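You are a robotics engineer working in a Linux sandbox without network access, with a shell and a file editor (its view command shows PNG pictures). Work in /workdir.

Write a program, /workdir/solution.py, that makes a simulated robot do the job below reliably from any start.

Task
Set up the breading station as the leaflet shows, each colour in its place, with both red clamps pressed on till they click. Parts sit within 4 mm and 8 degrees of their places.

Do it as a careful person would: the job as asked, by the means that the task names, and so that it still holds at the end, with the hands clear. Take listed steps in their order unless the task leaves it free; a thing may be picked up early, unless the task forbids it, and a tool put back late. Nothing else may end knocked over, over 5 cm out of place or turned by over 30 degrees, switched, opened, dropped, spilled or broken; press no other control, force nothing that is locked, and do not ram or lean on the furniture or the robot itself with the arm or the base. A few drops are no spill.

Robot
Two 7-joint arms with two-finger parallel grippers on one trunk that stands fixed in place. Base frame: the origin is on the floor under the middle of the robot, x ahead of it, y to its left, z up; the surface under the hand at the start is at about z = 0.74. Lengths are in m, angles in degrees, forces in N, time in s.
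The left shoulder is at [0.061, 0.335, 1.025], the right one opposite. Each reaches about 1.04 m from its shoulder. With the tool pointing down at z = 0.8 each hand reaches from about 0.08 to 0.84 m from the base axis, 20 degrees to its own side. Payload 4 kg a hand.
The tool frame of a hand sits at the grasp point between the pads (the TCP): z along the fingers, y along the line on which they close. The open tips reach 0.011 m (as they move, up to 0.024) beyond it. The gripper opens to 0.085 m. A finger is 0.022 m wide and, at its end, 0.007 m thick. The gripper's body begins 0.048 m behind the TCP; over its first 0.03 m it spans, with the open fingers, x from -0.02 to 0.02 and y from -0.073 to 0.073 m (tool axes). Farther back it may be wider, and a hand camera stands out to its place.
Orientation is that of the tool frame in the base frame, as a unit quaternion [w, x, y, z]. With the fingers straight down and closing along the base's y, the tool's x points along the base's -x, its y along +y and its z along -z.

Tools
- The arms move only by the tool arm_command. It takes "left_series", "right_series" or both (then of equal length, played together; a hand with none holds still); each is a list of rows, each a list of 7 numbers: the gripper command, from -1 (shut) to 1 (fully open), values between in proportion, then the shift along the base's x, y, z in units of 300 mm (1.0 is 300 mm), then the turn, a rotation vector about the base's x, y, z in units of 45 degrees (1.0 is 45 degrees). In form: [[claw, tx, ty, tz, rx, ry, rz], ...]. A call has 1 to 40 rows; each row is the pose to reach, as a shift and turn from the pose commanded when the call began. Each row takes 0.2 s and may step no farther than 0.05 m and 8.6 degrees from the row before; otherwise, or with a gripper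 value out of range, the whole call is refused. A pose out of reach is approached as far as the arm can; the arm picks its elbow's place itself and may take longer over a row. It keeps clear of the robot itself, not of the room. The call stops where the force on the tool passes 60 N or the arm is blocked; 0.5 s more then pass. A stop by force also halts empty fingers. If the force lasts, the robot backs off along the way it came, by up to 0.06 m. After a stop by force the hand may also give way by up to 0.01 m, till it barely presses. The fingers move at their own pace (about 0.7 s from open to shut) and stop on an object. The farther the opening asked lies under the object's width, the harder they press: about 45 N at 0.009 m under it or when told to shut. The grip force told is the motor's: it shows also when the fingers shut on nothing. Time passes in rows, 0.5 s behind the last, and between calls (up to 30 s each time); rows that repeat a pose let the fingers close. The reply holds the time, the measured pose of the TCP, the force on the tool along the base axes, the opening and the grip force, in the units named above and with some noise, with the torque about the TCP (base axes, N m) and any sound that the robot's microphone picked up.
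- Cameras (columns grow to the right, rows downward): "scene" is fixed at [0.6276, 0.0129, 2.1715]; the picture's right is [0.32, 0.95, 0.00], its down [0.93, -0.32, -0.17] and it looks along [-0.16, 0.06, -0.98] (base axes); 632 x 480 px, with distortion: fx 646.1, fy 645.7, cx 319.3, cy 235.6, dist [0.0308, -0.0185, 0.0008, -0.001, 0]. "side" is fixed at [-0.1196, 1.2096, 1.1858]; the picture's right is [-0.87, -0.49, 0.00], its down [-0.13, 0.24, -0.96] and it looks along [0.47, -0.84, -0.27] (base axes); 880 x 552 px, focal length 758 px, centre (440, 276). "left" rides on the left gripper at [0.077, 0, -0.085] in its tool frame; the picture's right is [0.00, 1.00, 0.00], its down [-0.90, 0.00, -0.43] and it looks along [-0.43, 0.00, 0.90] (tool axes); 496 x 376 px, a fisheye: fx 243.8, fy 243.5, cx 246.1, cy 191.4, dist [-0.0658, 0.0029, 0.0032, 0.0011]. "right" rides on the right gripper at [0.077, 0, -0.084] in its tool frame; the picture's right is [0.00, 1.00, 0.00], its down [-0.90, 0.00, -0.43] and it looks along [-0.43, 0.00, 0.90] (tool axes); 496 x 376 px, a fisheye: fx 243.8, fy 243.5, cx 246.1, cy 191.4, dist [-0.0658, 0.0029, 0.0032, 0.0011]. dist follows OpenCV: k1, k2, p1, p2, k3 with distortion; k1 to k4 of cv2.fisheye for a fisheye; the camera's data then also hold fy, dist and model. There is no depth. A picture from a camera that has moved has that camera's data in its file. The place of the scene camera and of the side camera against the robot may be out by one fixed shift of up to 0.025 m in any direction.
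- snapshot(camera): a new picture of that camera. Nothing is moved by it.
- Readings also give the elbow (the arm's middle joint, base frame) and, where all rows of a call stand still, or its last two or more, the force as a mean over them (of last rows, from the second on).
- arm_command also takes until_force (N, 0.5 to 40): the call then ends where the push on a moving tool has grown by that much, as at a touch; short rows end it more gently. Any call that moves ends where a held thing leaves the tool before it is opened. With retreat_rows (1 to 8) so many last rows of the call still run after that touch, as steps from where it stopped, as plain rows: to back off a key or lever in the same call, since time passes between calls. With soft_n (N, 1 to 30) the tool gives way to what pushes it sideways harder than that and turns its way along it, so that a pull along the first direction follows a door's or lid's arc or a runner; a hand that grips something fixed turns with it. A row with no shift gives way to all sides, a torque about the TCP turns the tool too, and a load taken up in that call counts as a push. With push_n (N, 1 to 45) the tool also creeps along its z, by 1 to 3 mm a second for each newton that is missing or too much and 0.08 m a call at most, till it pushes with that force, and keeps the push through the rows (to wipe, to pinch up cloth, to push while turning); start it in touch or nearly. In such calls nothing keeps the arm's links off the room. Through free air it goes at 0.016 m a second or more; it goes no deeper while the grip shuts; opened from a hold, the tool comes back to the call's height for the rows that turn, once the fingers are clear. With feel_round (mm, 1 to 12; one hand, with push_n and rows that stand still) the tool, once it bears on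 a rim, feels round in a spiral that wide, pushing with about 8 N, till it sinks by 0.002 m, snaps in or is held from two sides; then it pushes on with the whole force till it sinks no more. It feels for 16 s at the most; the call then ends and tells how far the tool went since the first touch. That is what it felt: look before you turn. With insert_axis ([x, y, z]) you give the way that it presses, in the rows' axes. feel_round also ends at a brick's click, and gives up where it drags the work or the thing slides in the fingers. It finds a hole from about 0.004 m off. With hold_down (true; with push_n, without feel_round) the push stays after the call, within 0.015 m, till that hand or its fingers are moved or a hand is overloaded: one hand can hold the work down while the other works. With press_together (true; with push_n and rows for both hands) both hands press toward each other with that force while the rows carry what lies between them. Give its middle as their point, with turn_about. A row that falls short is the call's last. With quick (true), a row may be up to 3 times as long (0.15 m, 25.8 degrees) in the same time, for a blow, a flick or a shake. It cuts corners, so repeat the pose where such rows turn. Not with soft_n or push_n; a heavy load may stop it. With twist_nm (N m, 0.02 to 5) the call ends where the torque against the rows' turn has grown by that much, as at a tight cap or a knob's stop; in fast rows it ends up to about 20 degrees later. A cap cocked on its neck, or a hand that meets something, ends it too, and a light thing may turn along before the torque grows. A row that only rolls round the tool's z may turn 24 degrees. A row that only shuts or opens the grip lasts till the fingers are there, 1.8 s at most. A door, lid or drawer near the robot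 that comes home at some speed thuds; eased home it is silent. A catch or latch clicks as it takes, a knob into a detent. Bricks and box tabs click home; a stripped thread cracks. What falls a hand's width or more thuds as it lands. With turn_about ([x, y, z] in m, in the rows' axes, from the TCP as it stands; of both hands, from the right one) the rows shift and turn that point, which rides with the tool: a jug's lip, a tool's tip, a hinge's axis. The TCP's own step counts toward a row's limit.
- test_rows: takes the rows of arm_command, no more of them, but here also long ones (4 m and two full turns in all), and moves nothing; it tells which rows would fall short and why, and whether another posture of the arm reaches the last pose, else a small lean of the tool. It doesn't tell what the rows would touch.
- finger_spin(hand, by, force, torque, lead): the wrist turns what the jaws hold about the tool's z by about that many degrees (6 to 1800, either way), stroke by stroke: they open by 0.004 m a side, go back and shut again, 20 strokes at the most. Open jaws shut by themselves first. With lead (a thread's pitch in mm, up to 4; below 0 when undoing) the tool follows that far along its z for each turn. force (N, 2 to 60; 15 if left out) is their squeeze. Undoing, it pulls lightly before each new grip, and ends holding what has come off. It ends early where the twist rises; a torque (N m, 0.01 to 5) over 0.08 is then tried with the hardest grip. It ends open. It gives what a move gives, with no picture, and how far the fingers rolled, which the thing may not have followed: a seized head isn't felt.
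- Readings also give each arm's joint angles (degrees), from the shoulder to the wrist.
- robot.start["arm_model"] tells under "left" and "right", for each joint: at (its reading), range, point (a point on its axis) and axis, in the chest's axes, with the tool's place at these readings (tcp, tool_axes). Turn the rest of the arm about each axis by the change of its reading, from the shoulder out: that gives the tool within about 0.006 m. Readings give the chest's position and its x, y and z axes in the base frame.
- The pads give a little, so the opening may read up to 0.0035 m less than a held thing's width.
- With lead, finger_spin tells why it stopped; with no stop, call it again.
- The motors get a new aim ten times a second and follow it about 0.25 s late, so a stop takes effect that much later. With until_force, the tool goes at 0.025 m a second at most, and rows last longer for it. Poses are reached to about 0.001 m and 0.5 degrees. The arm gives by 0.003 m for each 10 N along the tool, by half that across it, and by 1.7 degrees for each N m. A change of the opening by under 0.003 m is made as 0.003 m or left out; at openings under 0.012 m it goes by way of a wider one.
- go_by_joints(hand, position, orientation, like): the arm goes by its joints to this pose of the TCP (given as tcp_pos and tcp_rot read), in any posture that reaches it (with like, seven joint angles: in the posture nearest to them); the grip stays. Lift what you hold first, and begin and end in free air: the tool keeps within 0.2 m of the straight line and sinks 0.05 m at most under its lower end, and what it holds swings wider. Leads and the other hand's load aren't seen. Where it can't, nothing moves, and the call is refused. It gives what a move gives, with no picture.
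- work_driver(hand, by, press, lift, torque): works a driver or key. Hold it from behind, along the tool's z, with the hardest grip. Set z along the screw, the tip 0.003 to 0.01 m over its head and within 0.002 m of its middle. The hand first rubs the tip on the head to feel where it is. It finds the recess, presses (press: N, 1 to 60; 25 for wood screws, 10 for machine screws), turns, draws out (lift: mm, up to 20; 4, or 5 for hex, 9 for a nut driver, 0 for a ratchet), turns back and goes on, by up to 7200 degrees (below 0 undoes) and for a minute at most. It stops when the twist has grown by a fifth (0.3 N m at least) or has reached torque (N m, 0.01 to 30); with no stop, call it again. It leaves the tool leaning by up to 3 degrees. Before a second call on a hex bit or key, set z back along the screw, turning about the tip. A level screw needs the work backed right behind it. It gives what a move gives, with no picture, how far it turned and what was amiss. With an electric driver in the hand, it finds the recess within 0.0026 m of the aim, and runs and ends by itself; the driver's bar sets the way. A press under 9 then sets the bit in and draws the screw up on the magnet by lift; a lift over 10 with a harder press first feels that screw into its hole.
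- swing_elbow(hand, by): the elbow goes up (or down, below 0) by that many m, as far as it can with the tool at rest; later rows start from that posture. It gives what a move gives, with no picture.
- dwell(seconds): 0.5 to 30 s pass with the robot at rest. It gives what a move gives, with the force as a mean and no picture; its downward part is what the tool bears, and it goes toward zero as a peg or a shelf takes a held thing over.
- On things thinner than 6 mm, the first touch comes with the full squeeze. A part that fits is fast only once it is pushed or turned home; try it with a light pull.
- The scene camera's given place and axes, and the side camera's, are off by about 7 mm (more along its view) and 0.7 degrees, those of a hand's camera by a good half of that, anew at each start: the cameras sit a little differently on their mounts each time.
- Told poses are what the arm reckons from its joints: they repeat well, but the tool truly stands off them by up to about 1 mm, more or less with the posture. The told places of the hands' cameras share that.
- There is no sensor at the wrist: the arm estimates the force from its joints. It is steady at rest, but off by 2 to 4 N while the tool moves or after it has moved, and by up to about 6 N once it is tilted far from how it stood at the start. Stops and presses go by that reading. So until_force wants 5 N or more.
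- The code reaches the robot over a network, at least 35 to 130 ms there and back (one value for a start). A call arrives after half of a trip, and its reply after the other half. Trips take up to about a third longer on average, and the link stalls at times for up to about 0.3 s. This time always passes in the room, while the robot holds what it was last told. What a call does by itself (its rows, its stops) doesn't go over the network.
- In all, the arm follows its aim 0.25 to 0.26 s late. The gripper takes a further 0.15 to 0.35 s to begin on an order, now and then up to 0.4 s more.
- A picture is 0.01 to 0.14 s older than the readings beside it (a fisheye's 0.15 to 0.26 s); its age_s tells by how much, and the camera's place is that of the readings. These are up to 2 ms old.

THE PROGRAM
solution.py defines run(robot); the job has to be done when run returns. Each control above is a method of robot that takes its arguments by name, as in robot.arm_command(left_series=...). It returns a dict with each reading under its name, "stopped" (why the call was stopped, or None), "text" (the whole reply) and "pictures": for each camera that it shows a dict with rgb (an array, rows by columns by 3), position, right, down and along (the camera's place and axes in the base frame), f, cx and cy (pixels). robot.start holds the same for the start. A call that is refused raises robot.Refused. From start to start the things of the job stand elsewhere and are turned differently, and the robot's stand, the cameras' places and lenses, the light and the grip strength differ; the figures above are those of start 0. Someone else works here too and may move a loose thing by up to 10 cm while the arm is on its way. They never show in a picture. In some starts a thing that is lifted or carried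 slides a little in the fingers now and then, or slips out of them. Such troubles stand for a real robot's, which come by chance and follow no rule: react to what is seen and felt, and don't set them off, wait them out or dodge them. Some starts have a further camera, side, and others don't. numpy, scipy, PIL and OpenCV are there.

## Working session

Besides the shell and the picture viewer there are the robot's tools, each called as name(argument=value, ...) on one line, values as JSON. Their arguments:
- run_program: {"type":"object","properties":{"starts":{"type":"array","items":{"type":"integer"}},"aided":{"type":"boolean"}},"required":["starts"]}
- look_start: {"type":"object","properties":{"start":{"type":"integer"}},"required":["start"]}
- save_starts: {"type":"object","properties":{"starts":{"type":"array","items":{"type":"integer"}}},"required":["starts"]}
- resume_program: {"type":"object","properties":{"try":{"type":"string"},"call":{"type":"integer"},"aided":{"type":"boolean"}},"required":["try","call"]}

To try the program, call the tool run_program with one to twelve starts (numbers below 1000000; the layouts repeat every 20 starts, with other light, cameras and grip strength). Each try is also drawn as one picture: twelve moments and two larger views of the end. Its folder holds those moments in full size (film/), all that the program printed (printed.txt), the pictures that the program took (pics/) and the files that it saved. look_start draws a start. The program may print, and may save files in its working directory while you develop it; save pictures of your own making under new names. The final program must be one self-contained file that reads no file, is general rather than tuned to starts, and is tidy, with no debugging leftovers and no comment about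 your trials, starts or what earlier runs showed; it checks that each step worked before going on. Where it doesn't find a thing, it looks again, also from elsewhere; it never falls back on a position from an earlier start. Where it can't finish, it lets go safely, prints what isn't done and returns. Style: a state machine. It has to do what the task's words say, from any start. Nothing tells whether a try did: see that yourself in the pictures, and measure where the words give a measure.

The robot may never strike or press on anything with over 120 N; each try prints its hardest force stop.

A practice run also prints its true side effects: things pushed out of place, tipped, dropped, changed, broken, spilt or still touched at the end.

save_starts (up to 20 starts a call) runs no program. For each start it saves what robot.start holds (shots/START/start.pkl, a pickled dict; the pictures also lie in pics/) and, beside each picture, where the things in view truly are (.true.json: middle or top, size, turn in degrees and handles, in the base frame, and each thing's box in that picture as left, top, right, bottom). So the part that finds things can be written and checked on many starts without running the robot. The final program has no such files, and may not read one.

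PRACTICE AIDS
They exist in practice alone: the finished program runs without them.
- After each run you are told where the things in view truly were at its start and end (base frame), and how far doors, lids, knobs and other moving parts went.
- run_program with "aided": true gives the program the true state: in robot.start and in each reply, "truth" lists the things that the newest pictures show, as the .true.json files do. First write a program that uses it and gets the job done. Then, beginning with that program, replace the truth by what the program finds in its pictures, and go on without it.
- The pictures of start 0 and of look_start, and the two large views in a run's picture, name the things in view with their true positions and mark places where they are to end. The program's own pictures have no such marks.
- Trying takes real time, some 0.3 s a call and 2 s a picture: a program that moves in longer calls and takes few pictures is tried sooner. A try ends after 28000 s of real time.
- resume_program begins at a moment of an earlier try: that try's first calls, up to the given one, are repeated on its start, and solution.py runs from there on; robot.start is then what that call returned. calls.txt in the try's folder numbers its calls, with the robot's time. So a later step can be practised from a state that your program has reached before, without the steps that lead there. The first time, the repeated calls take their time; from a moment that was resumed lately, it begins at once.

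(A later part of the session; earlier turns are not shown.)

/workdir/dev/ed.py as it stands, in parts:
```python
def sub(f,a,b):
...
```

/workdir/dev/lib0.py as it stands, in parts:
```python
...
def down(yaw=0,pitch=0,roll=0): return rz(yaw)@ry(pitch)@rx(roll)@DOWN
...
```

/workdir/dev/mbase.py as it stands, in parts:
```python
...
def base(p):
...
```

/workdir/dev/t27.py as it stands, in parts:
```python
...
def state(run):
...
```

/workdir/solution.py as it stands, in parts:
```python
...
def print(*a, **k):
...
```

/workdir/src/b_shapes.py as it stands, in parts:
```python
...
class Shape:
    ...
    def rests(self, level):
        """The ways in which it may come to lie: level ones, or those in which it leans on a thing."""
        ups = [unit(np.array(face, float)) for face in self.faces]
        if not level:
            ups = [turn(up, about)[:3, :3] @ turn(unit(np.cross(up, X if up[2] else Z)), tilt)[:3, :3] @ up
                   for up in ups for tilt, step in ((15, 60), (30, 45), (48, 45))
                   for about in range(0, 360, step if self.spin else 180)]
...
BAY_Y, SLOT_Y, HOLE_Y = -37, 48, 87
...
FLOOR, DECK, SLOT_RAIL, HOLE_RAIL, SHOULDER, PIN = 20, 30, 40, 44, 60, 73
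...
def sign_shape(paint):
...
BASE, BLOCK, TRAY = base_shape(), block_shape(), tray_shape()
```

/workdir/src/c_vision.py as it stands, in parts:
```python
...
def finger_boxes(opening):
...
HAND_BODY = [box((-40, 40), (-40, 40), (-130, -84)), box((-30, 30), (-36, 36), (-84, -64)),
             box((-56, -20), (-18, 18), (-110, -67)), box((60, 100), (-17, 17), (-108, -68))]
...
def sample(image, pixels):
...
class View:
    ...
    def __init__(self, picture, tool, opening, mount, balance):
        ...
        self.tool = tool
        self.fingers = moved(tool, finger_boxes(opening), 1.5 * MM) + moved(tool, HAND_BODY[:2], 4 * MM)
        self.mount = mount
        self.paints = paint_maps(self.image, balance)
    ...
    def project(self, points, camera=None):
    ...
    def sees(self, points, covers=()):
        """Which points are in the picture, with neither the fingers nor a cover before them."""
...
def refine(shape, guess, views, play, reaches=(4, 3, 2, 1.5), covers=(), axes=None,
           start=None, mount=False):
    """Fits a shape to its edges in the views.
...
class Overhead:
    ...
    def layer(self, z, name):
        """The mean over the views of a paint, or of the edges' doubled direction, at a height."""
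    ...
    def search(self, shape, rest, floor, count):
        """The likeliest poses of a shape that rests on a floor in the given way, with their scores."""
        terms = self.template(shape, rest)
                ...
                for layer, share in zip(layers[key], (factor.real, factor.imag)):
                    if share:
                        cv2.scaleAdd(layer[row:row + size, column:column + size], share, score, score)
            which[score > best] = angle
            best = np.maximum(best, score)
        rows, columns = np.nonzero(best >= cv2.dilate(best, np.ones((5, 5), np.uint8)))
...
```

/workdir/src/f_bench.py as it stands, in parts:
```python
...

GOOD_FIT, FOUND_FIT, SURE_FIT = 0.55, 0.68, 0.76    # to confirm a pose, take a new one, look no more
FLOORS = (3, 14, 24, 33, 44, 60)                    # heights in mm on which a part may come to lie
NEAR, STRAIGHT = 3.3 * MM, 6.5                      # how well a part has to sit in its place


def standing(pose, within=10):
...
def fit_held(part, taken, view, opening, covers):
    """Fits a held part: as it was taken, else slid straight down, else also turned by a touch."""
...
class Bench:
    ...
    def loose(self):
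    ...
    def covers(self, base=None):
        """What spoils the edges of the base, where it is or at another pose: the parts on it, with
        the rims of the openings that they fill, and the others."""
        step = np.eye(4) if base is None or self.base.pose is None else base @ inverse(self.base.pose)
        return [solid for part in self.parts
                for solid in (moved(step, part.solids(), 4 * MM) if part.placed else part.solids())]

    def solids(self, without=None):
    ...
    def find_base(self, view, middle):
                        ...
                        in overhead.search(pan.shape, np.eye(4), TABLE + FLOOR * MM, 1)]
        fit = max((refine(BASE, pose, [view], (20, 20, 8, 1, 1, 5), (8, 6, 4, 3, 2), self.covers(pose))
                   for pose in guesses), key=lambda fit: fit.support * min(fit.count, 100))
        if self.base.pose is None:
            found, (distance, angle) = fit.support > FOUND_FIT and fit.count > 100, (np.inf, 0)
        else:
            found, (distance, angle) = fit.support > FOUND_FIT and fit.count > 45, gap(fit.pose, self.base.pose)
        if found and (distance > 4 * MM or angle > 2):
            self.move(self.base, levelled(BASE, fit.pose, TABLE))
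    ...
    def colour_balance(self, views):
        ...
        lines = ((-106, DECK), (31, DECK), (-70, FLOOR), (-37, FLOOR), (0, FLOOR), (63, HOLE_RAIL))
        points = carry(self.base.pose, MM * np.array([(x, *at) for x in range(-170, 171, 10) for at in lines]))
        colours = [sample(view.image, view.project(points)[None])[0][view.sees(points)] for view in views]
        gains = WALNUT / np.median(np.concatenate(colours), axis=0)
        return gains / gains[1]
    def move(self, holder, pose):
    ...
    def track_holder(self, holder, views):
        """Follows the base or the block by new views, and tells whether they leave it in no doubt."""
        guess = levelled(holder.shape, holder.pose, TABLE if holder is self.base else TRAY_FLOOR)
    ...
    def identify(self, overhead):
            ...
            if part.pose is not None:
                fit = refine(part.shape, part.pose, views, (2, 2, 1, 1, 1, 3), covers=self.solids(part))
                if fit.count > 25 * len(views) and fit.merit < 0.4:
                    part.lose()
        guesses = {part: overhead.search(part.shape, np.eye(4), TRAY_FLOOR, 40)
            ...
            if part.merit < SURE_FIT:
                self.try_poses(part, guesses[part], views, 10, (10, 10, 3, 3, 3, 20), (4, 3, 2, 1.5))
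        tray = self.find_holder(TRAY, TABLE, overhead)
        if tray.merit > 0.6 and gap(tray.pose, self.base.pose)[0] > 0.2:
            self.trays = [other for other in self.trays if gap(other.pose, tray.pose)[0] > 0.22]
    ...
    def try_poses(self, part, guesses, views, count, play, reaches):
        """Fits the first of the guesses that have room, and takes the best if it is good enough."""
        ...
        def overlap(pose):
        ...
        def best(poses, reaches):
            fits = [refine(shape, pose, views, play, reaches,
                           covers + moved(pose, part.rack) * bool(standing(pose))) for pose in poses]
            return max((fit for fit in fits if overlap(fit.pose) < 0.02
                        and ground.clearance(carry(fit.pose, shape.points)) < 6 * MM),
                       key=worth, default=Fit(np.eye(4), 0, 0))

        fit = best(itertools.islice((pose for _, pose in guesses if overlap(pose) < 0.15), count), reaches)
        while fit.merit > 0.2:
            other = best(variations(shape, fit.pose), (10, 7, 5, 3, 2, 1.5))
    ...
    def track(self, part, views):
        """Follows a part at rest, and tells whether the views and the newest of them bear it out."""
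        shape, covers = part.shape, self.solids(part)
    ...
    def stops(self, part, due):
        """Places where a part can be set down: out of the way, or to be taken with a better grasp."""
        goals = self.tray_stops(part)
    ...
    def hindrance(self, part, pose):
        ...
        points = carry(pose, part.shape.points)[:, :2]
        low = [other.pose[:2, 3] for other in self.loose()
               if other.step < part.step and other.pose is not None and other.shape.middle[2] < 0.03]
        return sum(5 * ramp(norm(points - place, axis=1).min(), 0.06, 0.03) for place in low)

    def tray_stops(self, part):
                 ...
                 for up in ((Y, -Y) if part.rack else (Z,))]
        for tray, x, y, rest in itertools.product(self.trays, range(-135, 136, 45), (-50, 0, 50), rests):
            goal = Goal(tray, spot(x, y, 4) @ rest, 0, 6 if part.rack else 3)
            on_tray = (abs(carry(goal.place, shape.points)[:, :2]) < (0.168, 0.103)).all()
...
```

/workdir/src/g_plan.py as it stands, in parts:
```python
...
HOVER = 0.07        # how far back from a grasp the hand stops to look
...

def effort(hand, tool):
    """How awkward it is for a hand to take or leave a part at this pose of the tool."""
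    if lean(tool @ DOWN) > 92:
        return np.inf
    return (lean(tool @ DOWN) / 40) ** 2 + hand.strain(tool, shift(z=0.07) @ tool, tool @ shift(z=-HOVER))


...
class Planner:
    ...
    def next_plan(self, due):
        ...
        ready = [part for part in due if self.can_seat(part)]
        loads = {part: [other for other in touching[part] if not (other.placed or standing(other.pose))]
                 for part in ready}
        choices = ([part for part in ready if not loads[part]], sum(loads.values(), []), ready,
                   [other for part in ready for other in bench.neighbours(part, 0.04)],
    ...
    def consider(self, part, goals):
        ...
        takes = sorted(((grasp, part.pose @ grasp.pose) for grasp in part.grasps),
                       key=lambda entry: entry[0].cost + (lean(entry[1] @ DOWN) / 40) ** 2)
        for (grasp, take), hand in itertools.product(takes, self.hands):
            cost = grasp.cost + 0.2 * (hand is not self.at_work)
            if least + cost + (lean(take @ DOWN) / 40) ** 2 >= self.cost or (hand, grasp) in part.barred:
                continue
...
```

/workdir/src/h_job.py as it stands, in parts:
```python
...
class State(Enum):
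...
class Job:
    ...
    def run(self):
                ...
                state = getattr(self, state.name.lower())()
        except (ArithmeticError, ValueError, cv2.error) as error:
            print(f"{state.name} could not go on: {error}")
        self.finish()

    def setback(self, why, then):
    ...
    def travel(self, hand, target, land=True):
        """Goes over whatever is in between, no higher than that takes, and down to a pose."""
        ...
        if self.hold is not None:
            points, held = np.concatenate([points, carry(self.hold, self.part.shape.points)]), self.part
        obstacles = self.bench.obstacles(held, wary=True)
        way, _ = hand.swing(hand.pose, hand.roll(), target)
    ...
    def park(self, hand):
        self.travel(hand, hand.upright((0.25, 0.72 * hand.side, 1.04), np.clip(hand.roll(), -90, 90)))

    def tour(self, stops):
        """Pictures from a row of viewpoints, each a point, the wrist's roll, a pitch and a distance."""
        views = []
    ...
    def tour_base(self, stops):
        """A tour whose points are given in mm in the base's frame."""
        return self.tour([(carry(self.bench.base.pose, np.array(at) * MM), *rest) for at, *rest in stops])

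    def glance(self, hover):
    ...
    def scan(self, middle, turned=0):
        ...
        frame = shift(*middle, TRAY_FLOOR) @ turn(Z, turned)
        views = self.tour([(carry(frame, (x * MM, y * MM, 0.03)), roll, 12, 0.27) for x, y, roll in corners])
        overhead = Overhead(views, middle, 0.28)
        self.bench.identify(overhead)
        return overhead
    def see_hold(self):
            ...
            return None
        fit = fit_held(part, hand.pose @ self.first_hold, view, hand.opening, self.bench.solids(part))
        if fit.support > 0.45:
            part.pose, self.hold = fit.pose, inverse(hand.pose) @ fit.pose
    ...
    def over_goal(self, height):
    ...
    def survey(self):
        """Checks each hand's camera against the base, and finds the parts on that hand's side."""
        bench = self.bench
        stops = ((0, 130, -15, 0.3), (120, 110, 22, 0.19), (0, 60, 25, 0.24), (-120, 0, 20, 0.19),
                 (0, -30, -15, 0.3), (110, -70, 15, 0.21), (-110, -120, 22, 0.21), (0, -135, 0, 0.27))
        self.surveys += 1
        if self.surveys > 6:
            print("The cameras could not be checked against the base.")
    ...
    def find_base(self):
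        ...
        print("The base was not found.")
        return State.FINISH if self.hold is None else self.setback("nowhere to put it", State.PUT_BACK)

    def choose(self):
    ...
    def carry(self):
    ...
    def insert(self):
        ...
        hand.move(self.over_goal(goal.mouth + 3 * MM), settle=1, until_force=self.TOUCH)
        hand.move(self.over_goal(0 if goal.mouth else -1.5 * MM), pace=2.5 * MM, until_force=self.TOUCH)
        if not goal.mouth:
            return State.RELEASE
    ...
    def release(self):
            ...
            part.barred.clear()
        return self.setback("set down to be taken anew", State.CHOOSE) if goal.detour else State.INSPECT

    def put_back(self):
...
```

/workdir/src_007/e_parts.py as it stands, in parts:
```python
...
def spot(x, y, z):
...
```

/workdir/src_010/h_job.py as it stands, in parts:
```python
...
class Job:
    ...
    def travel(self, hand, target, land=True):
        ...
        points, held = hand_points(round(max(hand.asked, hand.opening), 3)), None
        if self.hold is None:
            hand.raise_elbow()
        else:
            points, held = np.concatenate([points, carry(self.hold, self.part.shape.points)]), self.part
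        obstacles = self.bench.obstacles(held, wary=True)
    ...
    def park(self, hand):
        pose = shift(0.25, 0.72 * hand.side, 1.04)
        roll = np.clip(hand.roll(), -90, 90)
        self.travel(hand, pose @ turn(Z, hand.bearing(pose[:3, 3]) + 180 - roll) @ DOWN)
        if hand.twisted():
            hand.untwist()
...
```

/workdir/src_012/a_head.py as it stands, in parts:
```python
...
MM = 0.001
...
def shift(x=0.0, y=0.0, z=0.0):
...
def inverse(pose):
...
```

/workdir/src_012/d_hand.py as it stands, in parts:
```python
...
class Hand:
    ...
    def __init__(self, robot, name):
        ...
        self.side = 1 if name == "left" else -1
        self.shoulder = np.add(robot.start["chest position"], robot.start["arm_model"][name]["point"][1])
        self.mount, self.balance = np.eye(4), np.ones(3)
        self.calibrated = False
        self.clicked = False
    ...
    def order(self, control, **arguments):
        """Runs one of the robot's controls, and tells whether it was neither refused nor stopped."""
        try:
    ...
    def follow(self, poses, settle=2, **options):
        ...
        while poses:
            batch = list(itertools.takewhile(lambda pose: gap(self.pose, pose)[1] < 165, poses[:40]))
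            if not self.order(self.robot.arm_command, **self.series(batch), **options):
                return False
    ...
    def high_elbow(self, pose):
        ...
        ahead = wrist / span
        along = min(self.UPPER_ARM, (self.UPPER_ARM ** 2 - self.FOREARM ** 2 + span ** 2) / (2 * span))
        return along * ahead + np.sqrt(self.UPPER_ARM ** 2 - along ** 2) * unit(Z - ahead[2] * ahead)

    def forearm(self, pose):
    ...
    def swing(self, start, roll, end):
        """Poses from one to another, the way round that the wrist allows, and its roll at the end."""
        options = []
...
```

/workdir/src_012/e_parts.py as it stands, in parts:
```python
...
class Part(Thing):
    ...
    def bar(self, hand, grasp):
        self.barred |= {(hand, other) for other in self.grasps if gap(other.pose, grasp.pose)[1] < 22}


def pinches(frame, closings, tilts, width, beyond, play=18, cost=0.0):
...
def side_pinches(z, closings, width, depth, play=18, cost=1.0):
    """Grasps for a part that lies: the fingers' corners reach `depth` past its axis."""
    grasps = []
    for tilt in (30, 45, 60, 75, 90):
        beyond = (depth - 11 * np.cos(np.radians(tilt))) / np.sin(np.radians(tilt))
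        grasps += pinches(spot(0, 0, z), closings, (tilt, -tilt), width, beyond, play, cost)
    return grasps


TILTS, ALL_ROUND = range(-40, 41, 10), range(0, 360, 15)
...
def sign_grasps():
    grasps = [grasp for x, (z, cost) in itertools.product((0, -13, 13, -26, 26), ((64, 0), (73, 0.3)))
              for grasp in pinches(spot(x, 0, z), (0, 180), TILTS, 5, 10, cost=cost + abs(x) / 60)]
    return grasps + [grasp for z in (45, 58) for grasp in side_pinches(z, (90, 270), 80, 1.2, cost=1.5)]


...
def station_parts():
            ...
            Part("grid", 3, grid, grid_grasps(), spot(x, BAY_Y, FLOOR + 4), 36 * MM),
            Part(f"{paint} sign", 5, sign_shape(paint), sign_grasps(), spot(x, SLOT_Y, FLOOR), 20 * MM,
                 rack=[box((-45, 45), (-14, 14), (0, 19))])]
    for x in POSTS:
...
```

```bash
cd /workdir && cp -r src src_014 && awk 'length>100{print FILENAME":"FNR": "length}' src/[a-y]_*.py | tr '\n' ' '; cat dev/ed.py
```

```text
src/b_shapes.py:85: 102 src/b_shapes.py:88: 107 src/c_vision.py:77: 104 src/c_vision.py:333: 103 src/c_vision.py:352: 102 src/d_hand.py:48: 105 src/d_hand.py:69: 101 src/d_hand.py:96: 101 src/d_hand.py:164: 103 src/d_hand.py:165: 101 src/d_hand.py:214: 102 src/e_parts.py:43: 102 src/e_parts.py:90: 102 src/e_parts.py:92: 104 src/e_parts.py:122: 103 src/f_bench.py:3: 101 src/f_bench.py:68: 102 src/f_bench.py:107: 103 src/f_bench.py:112: 112 src/f_bench.py:130: 111 src/f_bench.py:131: 106 src/f_bench.py:142: 102 src/f_bench.py:175: 104 src/f_bench.py:182: 101 src/f_bench.py:217: 101 src/f_bench.py:222: 107 src/f_bench.py:234: 101 src/f_bench.py:282: 102 src/f_bench.py:300: 101 src/f_bench.py:308: 105 src/g_plan.py:17: 106 src/g_plan.py:56: 104 src/g_plan.py:96: 105 src/h_job.py:63: 104 src/h_job.py:81: 102 src/h_job.py:84: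 104 src/h_job.py:94: 106 src/h_job.py:107: 109 src/h_job.py:119: 102 src/h_job.py:170: 102 src/h_job.py:198: 103 src/h_job.py:319: 104 src/h_job.py:352: 104 def sub(f,a,b):
    f='/workdir/src/'+f if '/' not in f else f
    s=open(f).read(); assert s.count(a)==1,(f,a,s.count(a)); open(f,'w').write(s.replace(a,b))
```

View /workdir/start0/pics/000_scene.png

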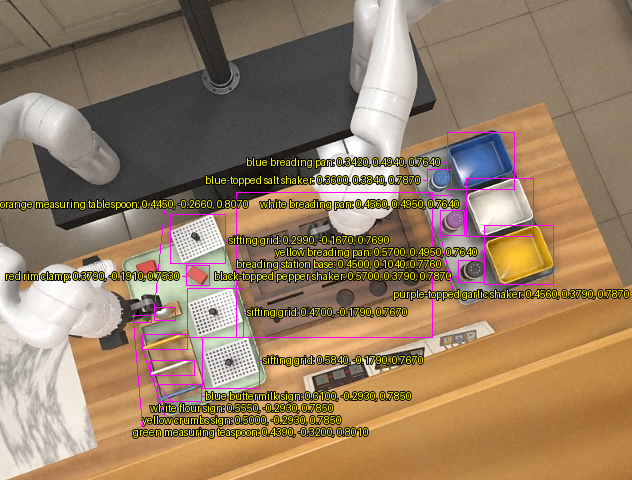

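```bash
cd /workdir/dev && cat > e54.py <<'E'
from ed import sub
sub('b_shapes.py','''        """The ways in which it may come to lie: level ones, or those in which it leans on a thing."""
        ups = [unit(np.array(face, float)) for face in self.faces]
        if not level:
            ups = [turn(up, about)[:3, :3] @ turn(unit(np.cross(up, X if up[2] else Z)), tilt)[:3, :3] @ up
                   for up''','''        """The ways in which it may come to lie: level, or else leaning on something."""
        ups = [unit(np.array(face, float)) for face in self.faces]
        if not level:
            ups = [carry(turn(up, about) @ turn(unit(np.cross(up, X if up[2] else Z)), tilt), up)
                   for up''')
sub('c_vision.py','''        self.fingers = moved(tool, finger_boxes(opening), 1.5 * MM) + moved(tool, HAND_BODY[:2], 4 * MM)
''','''        self.fingers = (moved(tool, finger_boxes(opening), 1.5 * MM)
                        + moved(tool, HAND_BODY[:2], 4 * MM))
''')
sub('c_vision.py','The likeliest poses of a shape that rests on a floor in the given way, with their scores.','The likeliest poses of a shape that rests so on a floor, with their scores.')
sub('c_vision.py','''                    if share:
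                        cv2.scaleAdd(layer[row:row + size, column:column + size], share, score, score)
''','''                    if share:
                        window = layer[row:row + size, column:column + size]
                        cv2.scaleAdd(window, share, score, score)
''')
sub('d_hand.py','''        self.shoulder = np.add(robot.start["chest position"], robot.start["arm_model"][name]["point"][1])
''','''        self.shoulder = np.add(robot.start["chest position"],
                               robot.start["arm_model"][name]["point"][1])
''')
sub('d_hand.py',"Runs one of the robot's controls, and tells whether it was neither refused nor stopped.","Runs one of the robot's controls, and tells whether it ran to its end.")
sub('d_hand.py','''            batch = list(itertools.takewhile(lambda pose: gap(self.pose, pose)[1] < 165, poses[:40]))
''','''            batch = list(itertools.takewhile(lambda to: gap(self.pose, to)[1] < 165, poses[:40]))
''')
sub('d_hand.py','''        along = min(self.UPPER_ARM, (self.UPPER_ARM ** 2 - self.FOREARM ** 2 + span ** 2) / (2 * span))
        return along * ahead + np.sqrt(self.UPPER_ARM ** 2 - along ** 2) * unit(Z - ahead[2] * ahead)
''','''        upper = self.UPPER_ARM
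        along = min(upper, (upper ** 2 - self.FOREARM ** 2 + span ** 2) / (2 * span))
        return along * ahead + np.sqrt(upper ** 2 - along ** 2) * unit(Z - ahead[2] * ahead)
''')
sub('d_hand.py',"Poses from one to another, the way round that the wrist allows, and its roll at the end.","Poses from one to another, the way round that the wrist allows, and its last roll.")
sub('e_parts.py','''        self.barred |= {(hand, other) for other in self.grasps if gap(other.pose, grasp.pose)[1] < 22}
''','''        self.barred |= {(hand, other) for other in self.grasps
                        if gap(other.pose, grasp.pose)[1] < 22}
''')
sub('e_parts.py','''    grasps = [grasp for x, (z, cost) in itertools.product((0, -13, 13, -26, 26), ((64, 0), (73, 0.3)))
              for grasp in pinches(spot(x, 0, z), (0, 180), TILTS, 5, 10, cost=cost + abs(x) / 60)]
    return grasps + [grasp for z in (45, 58) for grasp in side_pinches(z, (90, 270), 80, 1.2, cost=1.5)]
''','''    grasps = []
    for x, (z, cost) in itertools.product((0, -13, 13, -26, 26), ((64, 0), (73, 0.3))):
        grasps += pinches(spot(x, 0, z), (0, 180), TILTS, 5, 10, cost=cost + abs(x) / 60)
    for z in (45, 58):
        grasps += side_pinches(z, (90, 270), 80, 1.2, cost=1.5)
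    return grasps
''')
sub('e_parts.py','''            Part(f"{paint} sign", 5, sign_shape(paint), sign_grasps(), spot(x, SLOT_Y, FLOOR), 20 * MM,
                 rack=''','''            Part(f"{paint} sign", 5, sign_shape(paint), sign_grasps(), spot(x, SLOT_Y, FLOOR),
                 20 * MM, rack=''')
sub('f_bench.py','''GOOD_FIT, FOUND_FIT, SURE_FIT = 0.55, 0.68, 0.76    # to confirm a pose, take a new one, look no more
FLOORS = (3, 14, 24, 33, 44, 60)                    # heights in mm on which a part may come to lie
NEAR, STRAIGHT = 3.3 * MM, 6.5                      # how well a part has to sit in its place
''','''GOOD_FIT = 0.55                     # enough to confirm a pose
FOUND_FIT = 0.68                    # enough to take a new one
SURE_FIT = 0.76                     # enough to look no further
FLOORS = (3, 14, 24, 33, 44, 60)    # heights in mm on which a part may come to lie
NEAR, STRAIGHT = 3.3 * MM, 6.5      # how well a part has to sit in its place
''')
sub('f_bench.py','''        """What spoils the edges of the base, where it is or at another pose: the parts on it, with
        the rims of the openings that they fill, and the others."""
        step = np.eye(4) if base is None or self.base.pose is None else base @ inverse(self.base.pose)
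''','''        """What spoils the edges of the base, where it is or at another pose: the parts on it, with
        the rims of the openings that they fill, and the others."""
        step = np.eye(4)
        if base is not None and self.base.pose is not None:
            step = base @ inverse(self.base.pose)
''')
sub('f_bench.py','''        fit = max((refine(BASE, pose, [view], (20, 20, 8, 1, 1, 5), (8, 6, 4, 3, 2), self.covers(pose))
                   for pose in guesses), key=lambda fit: fit.support * min(fit.count, 100))
        if self.base.pose is None:
            found, (distance, angle) = fit.support > FOUND_FIT and fit.count > 100, (np.inf, 0)
        else:
            found, (distance, angle) = fit.support > FOUND_FIT and fit.count > 45, gap(fit.pose, self.base.pose)
        if found''','''        fits = [refine(BASE, pose, [view], (20, 20, 8, 1, 1, 5), (8, 6, 4, 3, 2), self.covers(pose))
                for pose in guesses]
        fit = max(fits, key=lambda fit: fit.support * min(fit.count, 100))
        known = self.base.pose is not None
        found = fit.support > FOUND_FIT and fit.count > (45 if known else 100)
        distance, angle = gap(fit.pose, self.base.pose) if known else (np.inf, 0)
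        if found''')
sub('f_bench.py','''        points = carry(self.base.pose, MM * np.array([(x, *at) for x in range(-170, 171, 10) for at in lines]))
        colours = [sample(view.image, view.project(points)[None])[0][view.sees(points)] for view in views]
''','''        spots = np.array([(x, *at) for x in range(-170, 171, 10) for at in lines])
        points = carry(self.base.pose, spots * MM)
        colours = [sample(view.image, view.project(points)[None])[0][view.sees(points)]
                   for view in views]
''')
sub('f_bench.py',"Follows the base or the block by new views, and tells whether they leave it in no doubt.","Follows the base or the block, and tells whether the views leave it in no doubt.")
sub('f_bench.py','''                fit = refine(part.shape, part.pose, views, (2, 2, 1, 1, 1, 3), covers=self.solids(part))
''','''                fit = refine(part.shape, part.pose, views, (2, 2, 1, 1, 1, 3),
                             covers=self.solids(part))
''')
sub('f_bench.py','''                self.try_poses(part, guesses[part], views, 10, (10, 10, 3, 3, 3, 20), (4, 3, 2, 1.5))
''','''                self.try_poses(part, guesses[part], views, 10, (10, 10, 3, 3, 3, 20),
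                               (4, 3, 2, 1.5))
''')
sub('f_bench.py','''            fits = [refine(shape, pose, views, play, reaches,
                           covers + moved(pose, part.rack) * bool(standing(pose))) for pose in poses]
''','''            fits = [refine(shape, pose, views, play, reaches,
                           covers + moved(pose, part.rack if standing(pose) else ()))
                    for pose in poses]
''')
sub('f_bench.py','''        fit = best(itertools.islice((pose for _, pose in guesses if overlap(pose) < 0.15), count), reaches)
''','''        with_room = (pose for _, pose in guesses if overlap(pose) < 0.15)
        fit = best(itertools.islice(with_room, count), reaches)
''')
sub('f_bench.py',"Follows a part at rest, and tells whether the views and the newest of them bear it out.","Follows a part at rest, and tells whether the views, and the newest, bear it out.")
sub('f_bench.py',"Places where a part can be set down: out of the way, or to be taken with a better grasp.","Places where a part can be set down: out of the way, or for a better grasp.")
sub('f_bench.py','''        low = [other.pose[:2, 3] for other in self.loose()
               if other.step < part.step and other.pose is not None and other.shape.middle[2] < 0.03]
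''','''        low = [other.pose[:2, 3] for other in self.loose() if other.pose is not None
               and other.step < part.step and other.shape.middle[2] < 0.03]
''')
sub('f_bench.py','''        for tray, x, y, rest in itertools.product(self.trays, range(-135, 136, 45), (-50, 0, 50), rests):
''','''        places = itertools.product(self.trays, range(-135, 136, 45), (-50, 0, 50), rests)
        for tray, x, y, rest in places:
''')
sub('g_plan.py','''    if lean(tool @ DOWN) > 92:
        return np.inf
    return (lean(tool @ DOWN) / 40) ** 2 + hand.strain(tool, shift(z=0.07) @ tool, tool @ shift(z=-HOVER))
''','''    if lean(tool @ DOWN) > 92:
        return np.inf
    return tilting(tool) + hand.strain(tool, shift(z=0.07) @ tool, tool @ shift(z=-HOVER))
''')
sub('g_plan.py','''def effort(hand, tool):''','''def tilting(tool):
    """What it costs that the tool does not point straight down."""
    return (lean(tool @ DOWN) / 40) ** 2


def effort(hand, tool):''')
sub('g_plan.py','''        loads = {part: [other for other in touching[part] if not (other.placed or standing(other.pose))]
                 for part in ready}
''','''        loads = {part: [other for other in touching[part]
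                        if not (other.placed or standing(other.pose))] for part in ready}
''')
sub('g_plan.py','entry[0].cost + (lean(entry[1] @ DOWN) / 40) ** 2)','entry[0].cost + tilting(entry[1]))')
sub('g_plan.py','least + cost + (lean(take @ DOWN) / 40) ** 2 >= self.cost','least + cost + tilting(take) >= self.cost')
sub('h_job.py','''            points, held = np.concatenate([points, carry(self.hold, self.part.shape.points)]), self.part
''','''            held = self.part
            points = np.concatenate([points, carry(self.hold, held.shape.points)])
''')
sub('h_job.py','''        self.travel(hand, hand.upright((0.25, 0.72 * hand.side, 1.04), np.clip(hand.roll(), -90, 90)))
''','''        roll = np.clip(hand.roll(), -90, 90)
        self.travel(hand, hand.upright((0.25, 0.72 * hand.side, 1.04), roll))
''')
sub('h_job.py',"Pictures from a row of viewpoints, each a point, the wrist's roll, a pitch and a distance.","Pictures from viewpoints, each a point, the wrist's roll, a pitch and a distance.")
sub('h_job.py','''        return self.tour([(carry(self.bench.base.pose, np.array(at) * MM), *rest) for at, *rest in stops])
''','''        base = self.bench.base.pose
        return self.tour([(carry(base, np.array(at) * MM), *rest) for at, *rest in stops])
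''')
sub('h_job.py','''        views = self.tour([(carry(frame, (x * MM, y * MM, 0.03)), roll, 12, 0.27) for x, y, roll in corners])
''','''        views = self.tour([(carry(frame, (x * MM, y * MM, 0.03)), roll, 12, 0.27)
                           for x, y, roll in corners])
''')
sub('h_job.py','''        fit = fit_held(part, hand.pose @ self.first_hold, view, hand.opening, self.bench.solids(part))
''','''        taken = hand.pose @ self.first_hold
        fit = fit_held(part, taken, view, hand.opening, self.bench.solids(part))
''')
sub('h_job.py',"Checks each hand's camera against the base, and finds the parts on that hand's side.","Checks each hand's camera against the base, and finds the parts on its side.")
sub('h_job.py','''        return State.FINISH if self.hold is None else self.setback("nowhere to put it", State.PUT_BACK)
''','''        if self.hold is None:
            return State.FINISH
        return self.setback("nowhere to put it", State.PUT_BACK)
''')
sub('h_job.py','''        hand.move(self.over_goal(0 if goal.mouth else -1.5 * MM), pace=2.5 * MM, until_force=self.TOUCH)
''','''        bottom = self.over_goal(0 if goal.mouth else -1.5 * MM)
        hand.move(bottom, pace=2.5 * MM, until_force=self.TOUCH)
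''')
sub('h_job.py','''        return self.setback("set down to be taken anew", State.CHOOSE) if goal.detour else State.INSPECT
''','''        if goal.detour:
            return self.setback("set down to be taken anew", State.CHOOSE)
        return State.INSPECT
''')
E
python e54.py && cd .. && awk 'length>100{print FILENAME":"FNR": "$0}' src/[a-y]_*.py; ./build.sh; cat dev/t27.py
```

```text
src/h_job.py:175:                  (0, -30, -15, 0.3), (110, -70, 15, 0.21), (-110, -120, 22, 0.21), (0, -135, 0, 0.27))
1973 solution.py
from load import *
class R: start=pickle.load(open('../shots/1/start.pkl','rb'))
def tfmt(T): return '[%.1f %.1f %.1f] h%.0f l%.0f' % (*(T[:3, 3] * 1000), heading(T @ DOWN), lean(T @ DOWN))
def state(run):
    P,base,block,trays=pickle.load(open('state%s.pkl'%run,'rb'));b=Bench();b.base.pose=base;b.block.pose=block;b.trays=[Thing('tray',TRAY,t) for t in trays]
    for p,(T,m,s) in zip(b.parts,P): p.pose,p.merit,p.stand=T,m,s
    return b
hands=[Hand(R,'left'),Hand(R,'right')]
def play(b,n=30):
    at=None
    while b.loose() and n:
        n-=1;w=b.loose();due=[p for p in w if p.step==w[0].step];t=time.time()
        pl=Planner(b,hands,at);plan=pl.next_plan(due)
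        if not plan: print('  NO PLAN',[p.name for p in due],'%.1fs'%(time.time()-t));return
        p=plan.part;at=plan.hand
        print('  %-14s %s %-5s cost %.2f grasp %s -> %s %s detour %.1f %.1fs'%(p.name,fmt(p.pose),at.name,pl.cost,tfmt(plan.grasp.pose),plan.goal.holder.name,fmt(plan.goal.pose),plan.goal.detour,time.time()-t),flush=True)
        p.pose=plan.goal.pose
        if not plan.goal.detour: p.snapped=p.snaps;assert b.check_seat(p)
if __name__=='__main__':
  for run in sys.argv[1:]:
    print(run);b=state(run)
    for p in b.parts:
        if p.pose is None:
            if run=='205': p.pose=spot(303.8,399,744)@turn(Z,177)
            else:
                V=views('007_start'+run);b.hunt(p,Overhead([mv(V[i]) for i in range(21,25)],(.48,b.base.pose[1,3]-.35),.28))
    play(b)
```

```bash
cd /workdir/dev && cat > e55.py <<'E'
from ed import sub
sub('h_job.py','''        stops = ((0, 130, -15, 0.3), (120, 110, 22, 0.19), (0, 60, 25, 0.24), (-120, 0, 20, 0.19),
                 (0, -30, -15, 0.3), (110, -70, 15, 0.21), (-110, -120, 22, 0.21), (0, -135, 0, 0.27))
''','''        stops = ((0, 130, -15, 0.3), (120, 110, 22, 0.19), (0, 60, 25, 0.24),
                 (-120, 0, 20, 0.19), (0, -30, -15, 0.3), (110, -70, 15, 0.21),
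                 (-110, -120, 22, 0.21), (0, -135, 0, 0.27))
''')
sub('h_job.py','''        except (ArithmeticError, ValueError, cv2.error) as error:
            print(f"{state.name} could not go on: {error}")
''','''        except Exception as error:      # whatever goes wrong, the job still ends safely
            print(f"{state.name} could not go on: {error!r}")
''')
E
python e55.py && export OMP_NUM_THREADS=1 OPENBLAS_NUM_THREADS=1 && timeout 500 python t27.py 213 | tail -22; python t58.py 013_start512 | tail -4; cd .. && ./build.sh && grep -n -i "trial\|debug\|earlier\|TODO\|start [0-9]\|layout" solution.py
```

```text
213
  yellow pan     [518.3 517.1 743.9] h179.3 l0.3 left  cost 0.45 grasp [-48.9 0.0 41.5] h90 l5 -> base [409.7 22.1 759.0] h93.4 l0.2 detour 0.0 1.4s
  white pan      [404.6 518.6 743.4] h179.3 l0.6 left  cost 0.69 grasp [-48.9 0.0 41.5] h-90 l5 -> base [395.0 269.7 758.9] h-86.6 l0.2 detour 0.0 1.0s
  blue pan       [290.7 519.9 743.2] h179.2 l0.8 left  cost 0.90 grasp [-0.0 -62.1 49.5] h-0 l5 -> base [402.3 145.9 759.0] h93.4 l0.2 detour 0.0 0.7s
  grid           [306.8 -128.7 742.8] h0.0 l0.3 left  cost 0.17 grasp [-0.0 0.0 42.6] h0 l0 -> base [402.3 145.9 763.0] h93.4 l0.2 detour 0.0 1.0s
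  orange spoon   [411.9 -218.2 758.8] h-161.2 l89.6 left  cost 12.92 grasp [19.3 11.2 77.9] h-150 l60 -> spoon block [385.3 -215.6 744.3] h30.3 l0.0 detour 6.4 2.5s
  grid           [420.3 -128.2 743.1] h0.0 l0.2 left  cost 0.21 grasp [0.0 -0.0 42.6] h120 l0 -> base [409.7 22.1 763.0] h93.4 l0.2 detour 0.0 4.3s
  grid           [534.6 -128.6 743.1] h0.0 l0.3 left  cost 0.31 grasp [-2.5 0.0 42.4] h180 l10 -> base [394.9 269.7 762.9] h93.4 l0.2 detour 0.0 2.7s
  clamp          [275.6 -217.0 742.5] h3.0 l1.6 left  cost 1.22 grasp [1.6 0.0 34.5] h0 l5 -> base [398.5 207.8 799.0] h93.4 l0.2 detour 0.0 0.8s
  orange spoon   [385.3 -215.6 744.3] h30.3 l0.0 right cost 4.58 grasp [0.0 9.8 114.4] h180 l0 -> spoon block [385.3 -215.6 744.3] h-59.7 l0.0 detour 4.2 9.2s
  clamp          [336.3 -242.7 743.1] h90.1 l1.5 left  cost 1.91 grasp [0.0 1.4 28.6] h-90 l5 -> base [405.9 84.0 799.0] h93.4 l0.2 detour 0.0 0.7s
  blue sign      [560.6 -242.7 743.8] h90.0 l0.1 right cost 0.42 grasp [-2.5 0.0 78.4] h180 l10 -> base [487.2 150.9 759.2] h93.4 l0.2 detour 0.0 1.5s
  yellow sign    [450.4 -243.0 744.0] h90.0 l0.4 right cost 0.51 grasp [-2.5 0.0 87.4] h180 l10 -> base [494.5 27.2 759.2] h93.4 l0.2 detour 0.0 2.5s
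  white sign     [505.2 -243.6 743.7] h90.0 l0.7 left  cost 0.91 grasp [5.0 0.0 77.7] h0 l20 -> base [479.8 274.7 759.2] h93.4 l0.2 detour 0.0 2.0s
  black shaker   [486.4 420.0 744.3] h0.7 l0.2 left  cost 0.07 grasp [0.0 0.0 82.0] h-150 l0 -> base [521.6 228.1 759.3] h3.4 l0.2 detour 0.0 3.1s
  purple shaker  [403.2 403.2 744.2] h-2.9 l0.3 left  cost 0.12 grasp [0.0 -0.0 82.0] h150 l0 -> base [526.1 153.3 759.3] h3.4 l0.2 detour 0.0 2.3s
  blue shaker    [289.1 403.7 743.7] h-1.2 l0.4 left  cost 0.52 grasp [2.2 0.6 81.8] h-165 l10 -> base [517.2 303.0 759.3] h3.4 l0.2 detour 0.0 1.1s
  orange spoon   [385.3 -215.6 744.3] h-59.7 l0.0 right cost 0.30 grasp [-0.0 9.8 114.4] h0 l0 -> base [535.3 -1.5 759.3] h-86.6 l0.2 detour 0.0 0.3s
  green spoon    [387.5 -268.0 743.9] h-90.5 l1.3 right cost 0.20 grasp [-0.0 6.8 114.1] h0 l0 -> base [531.1 68.4 759.3] h-86.6 l0.2 detour 0.0 0.1s
  139 black shaker  grasp  new 0.94 [ 0.1  0.4 17.5] [-0.3  0.   0. ] old [ 2.9  0.4 11.3] [-0.5 -1.  -0.8]
  140 black shaker  carry  new 0.89 [ 0.4  0.5 18. ] [-0.5  0.2  0. ] old [ 1.   0.5 17. ] [-0.5 -0.   0. ]
  141 black shaker  carry  new 0.92 [ 0.3  0.5 18. ] [-0.5  0.2  0. ] old
  1.50 s each
1974 solution.py
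```

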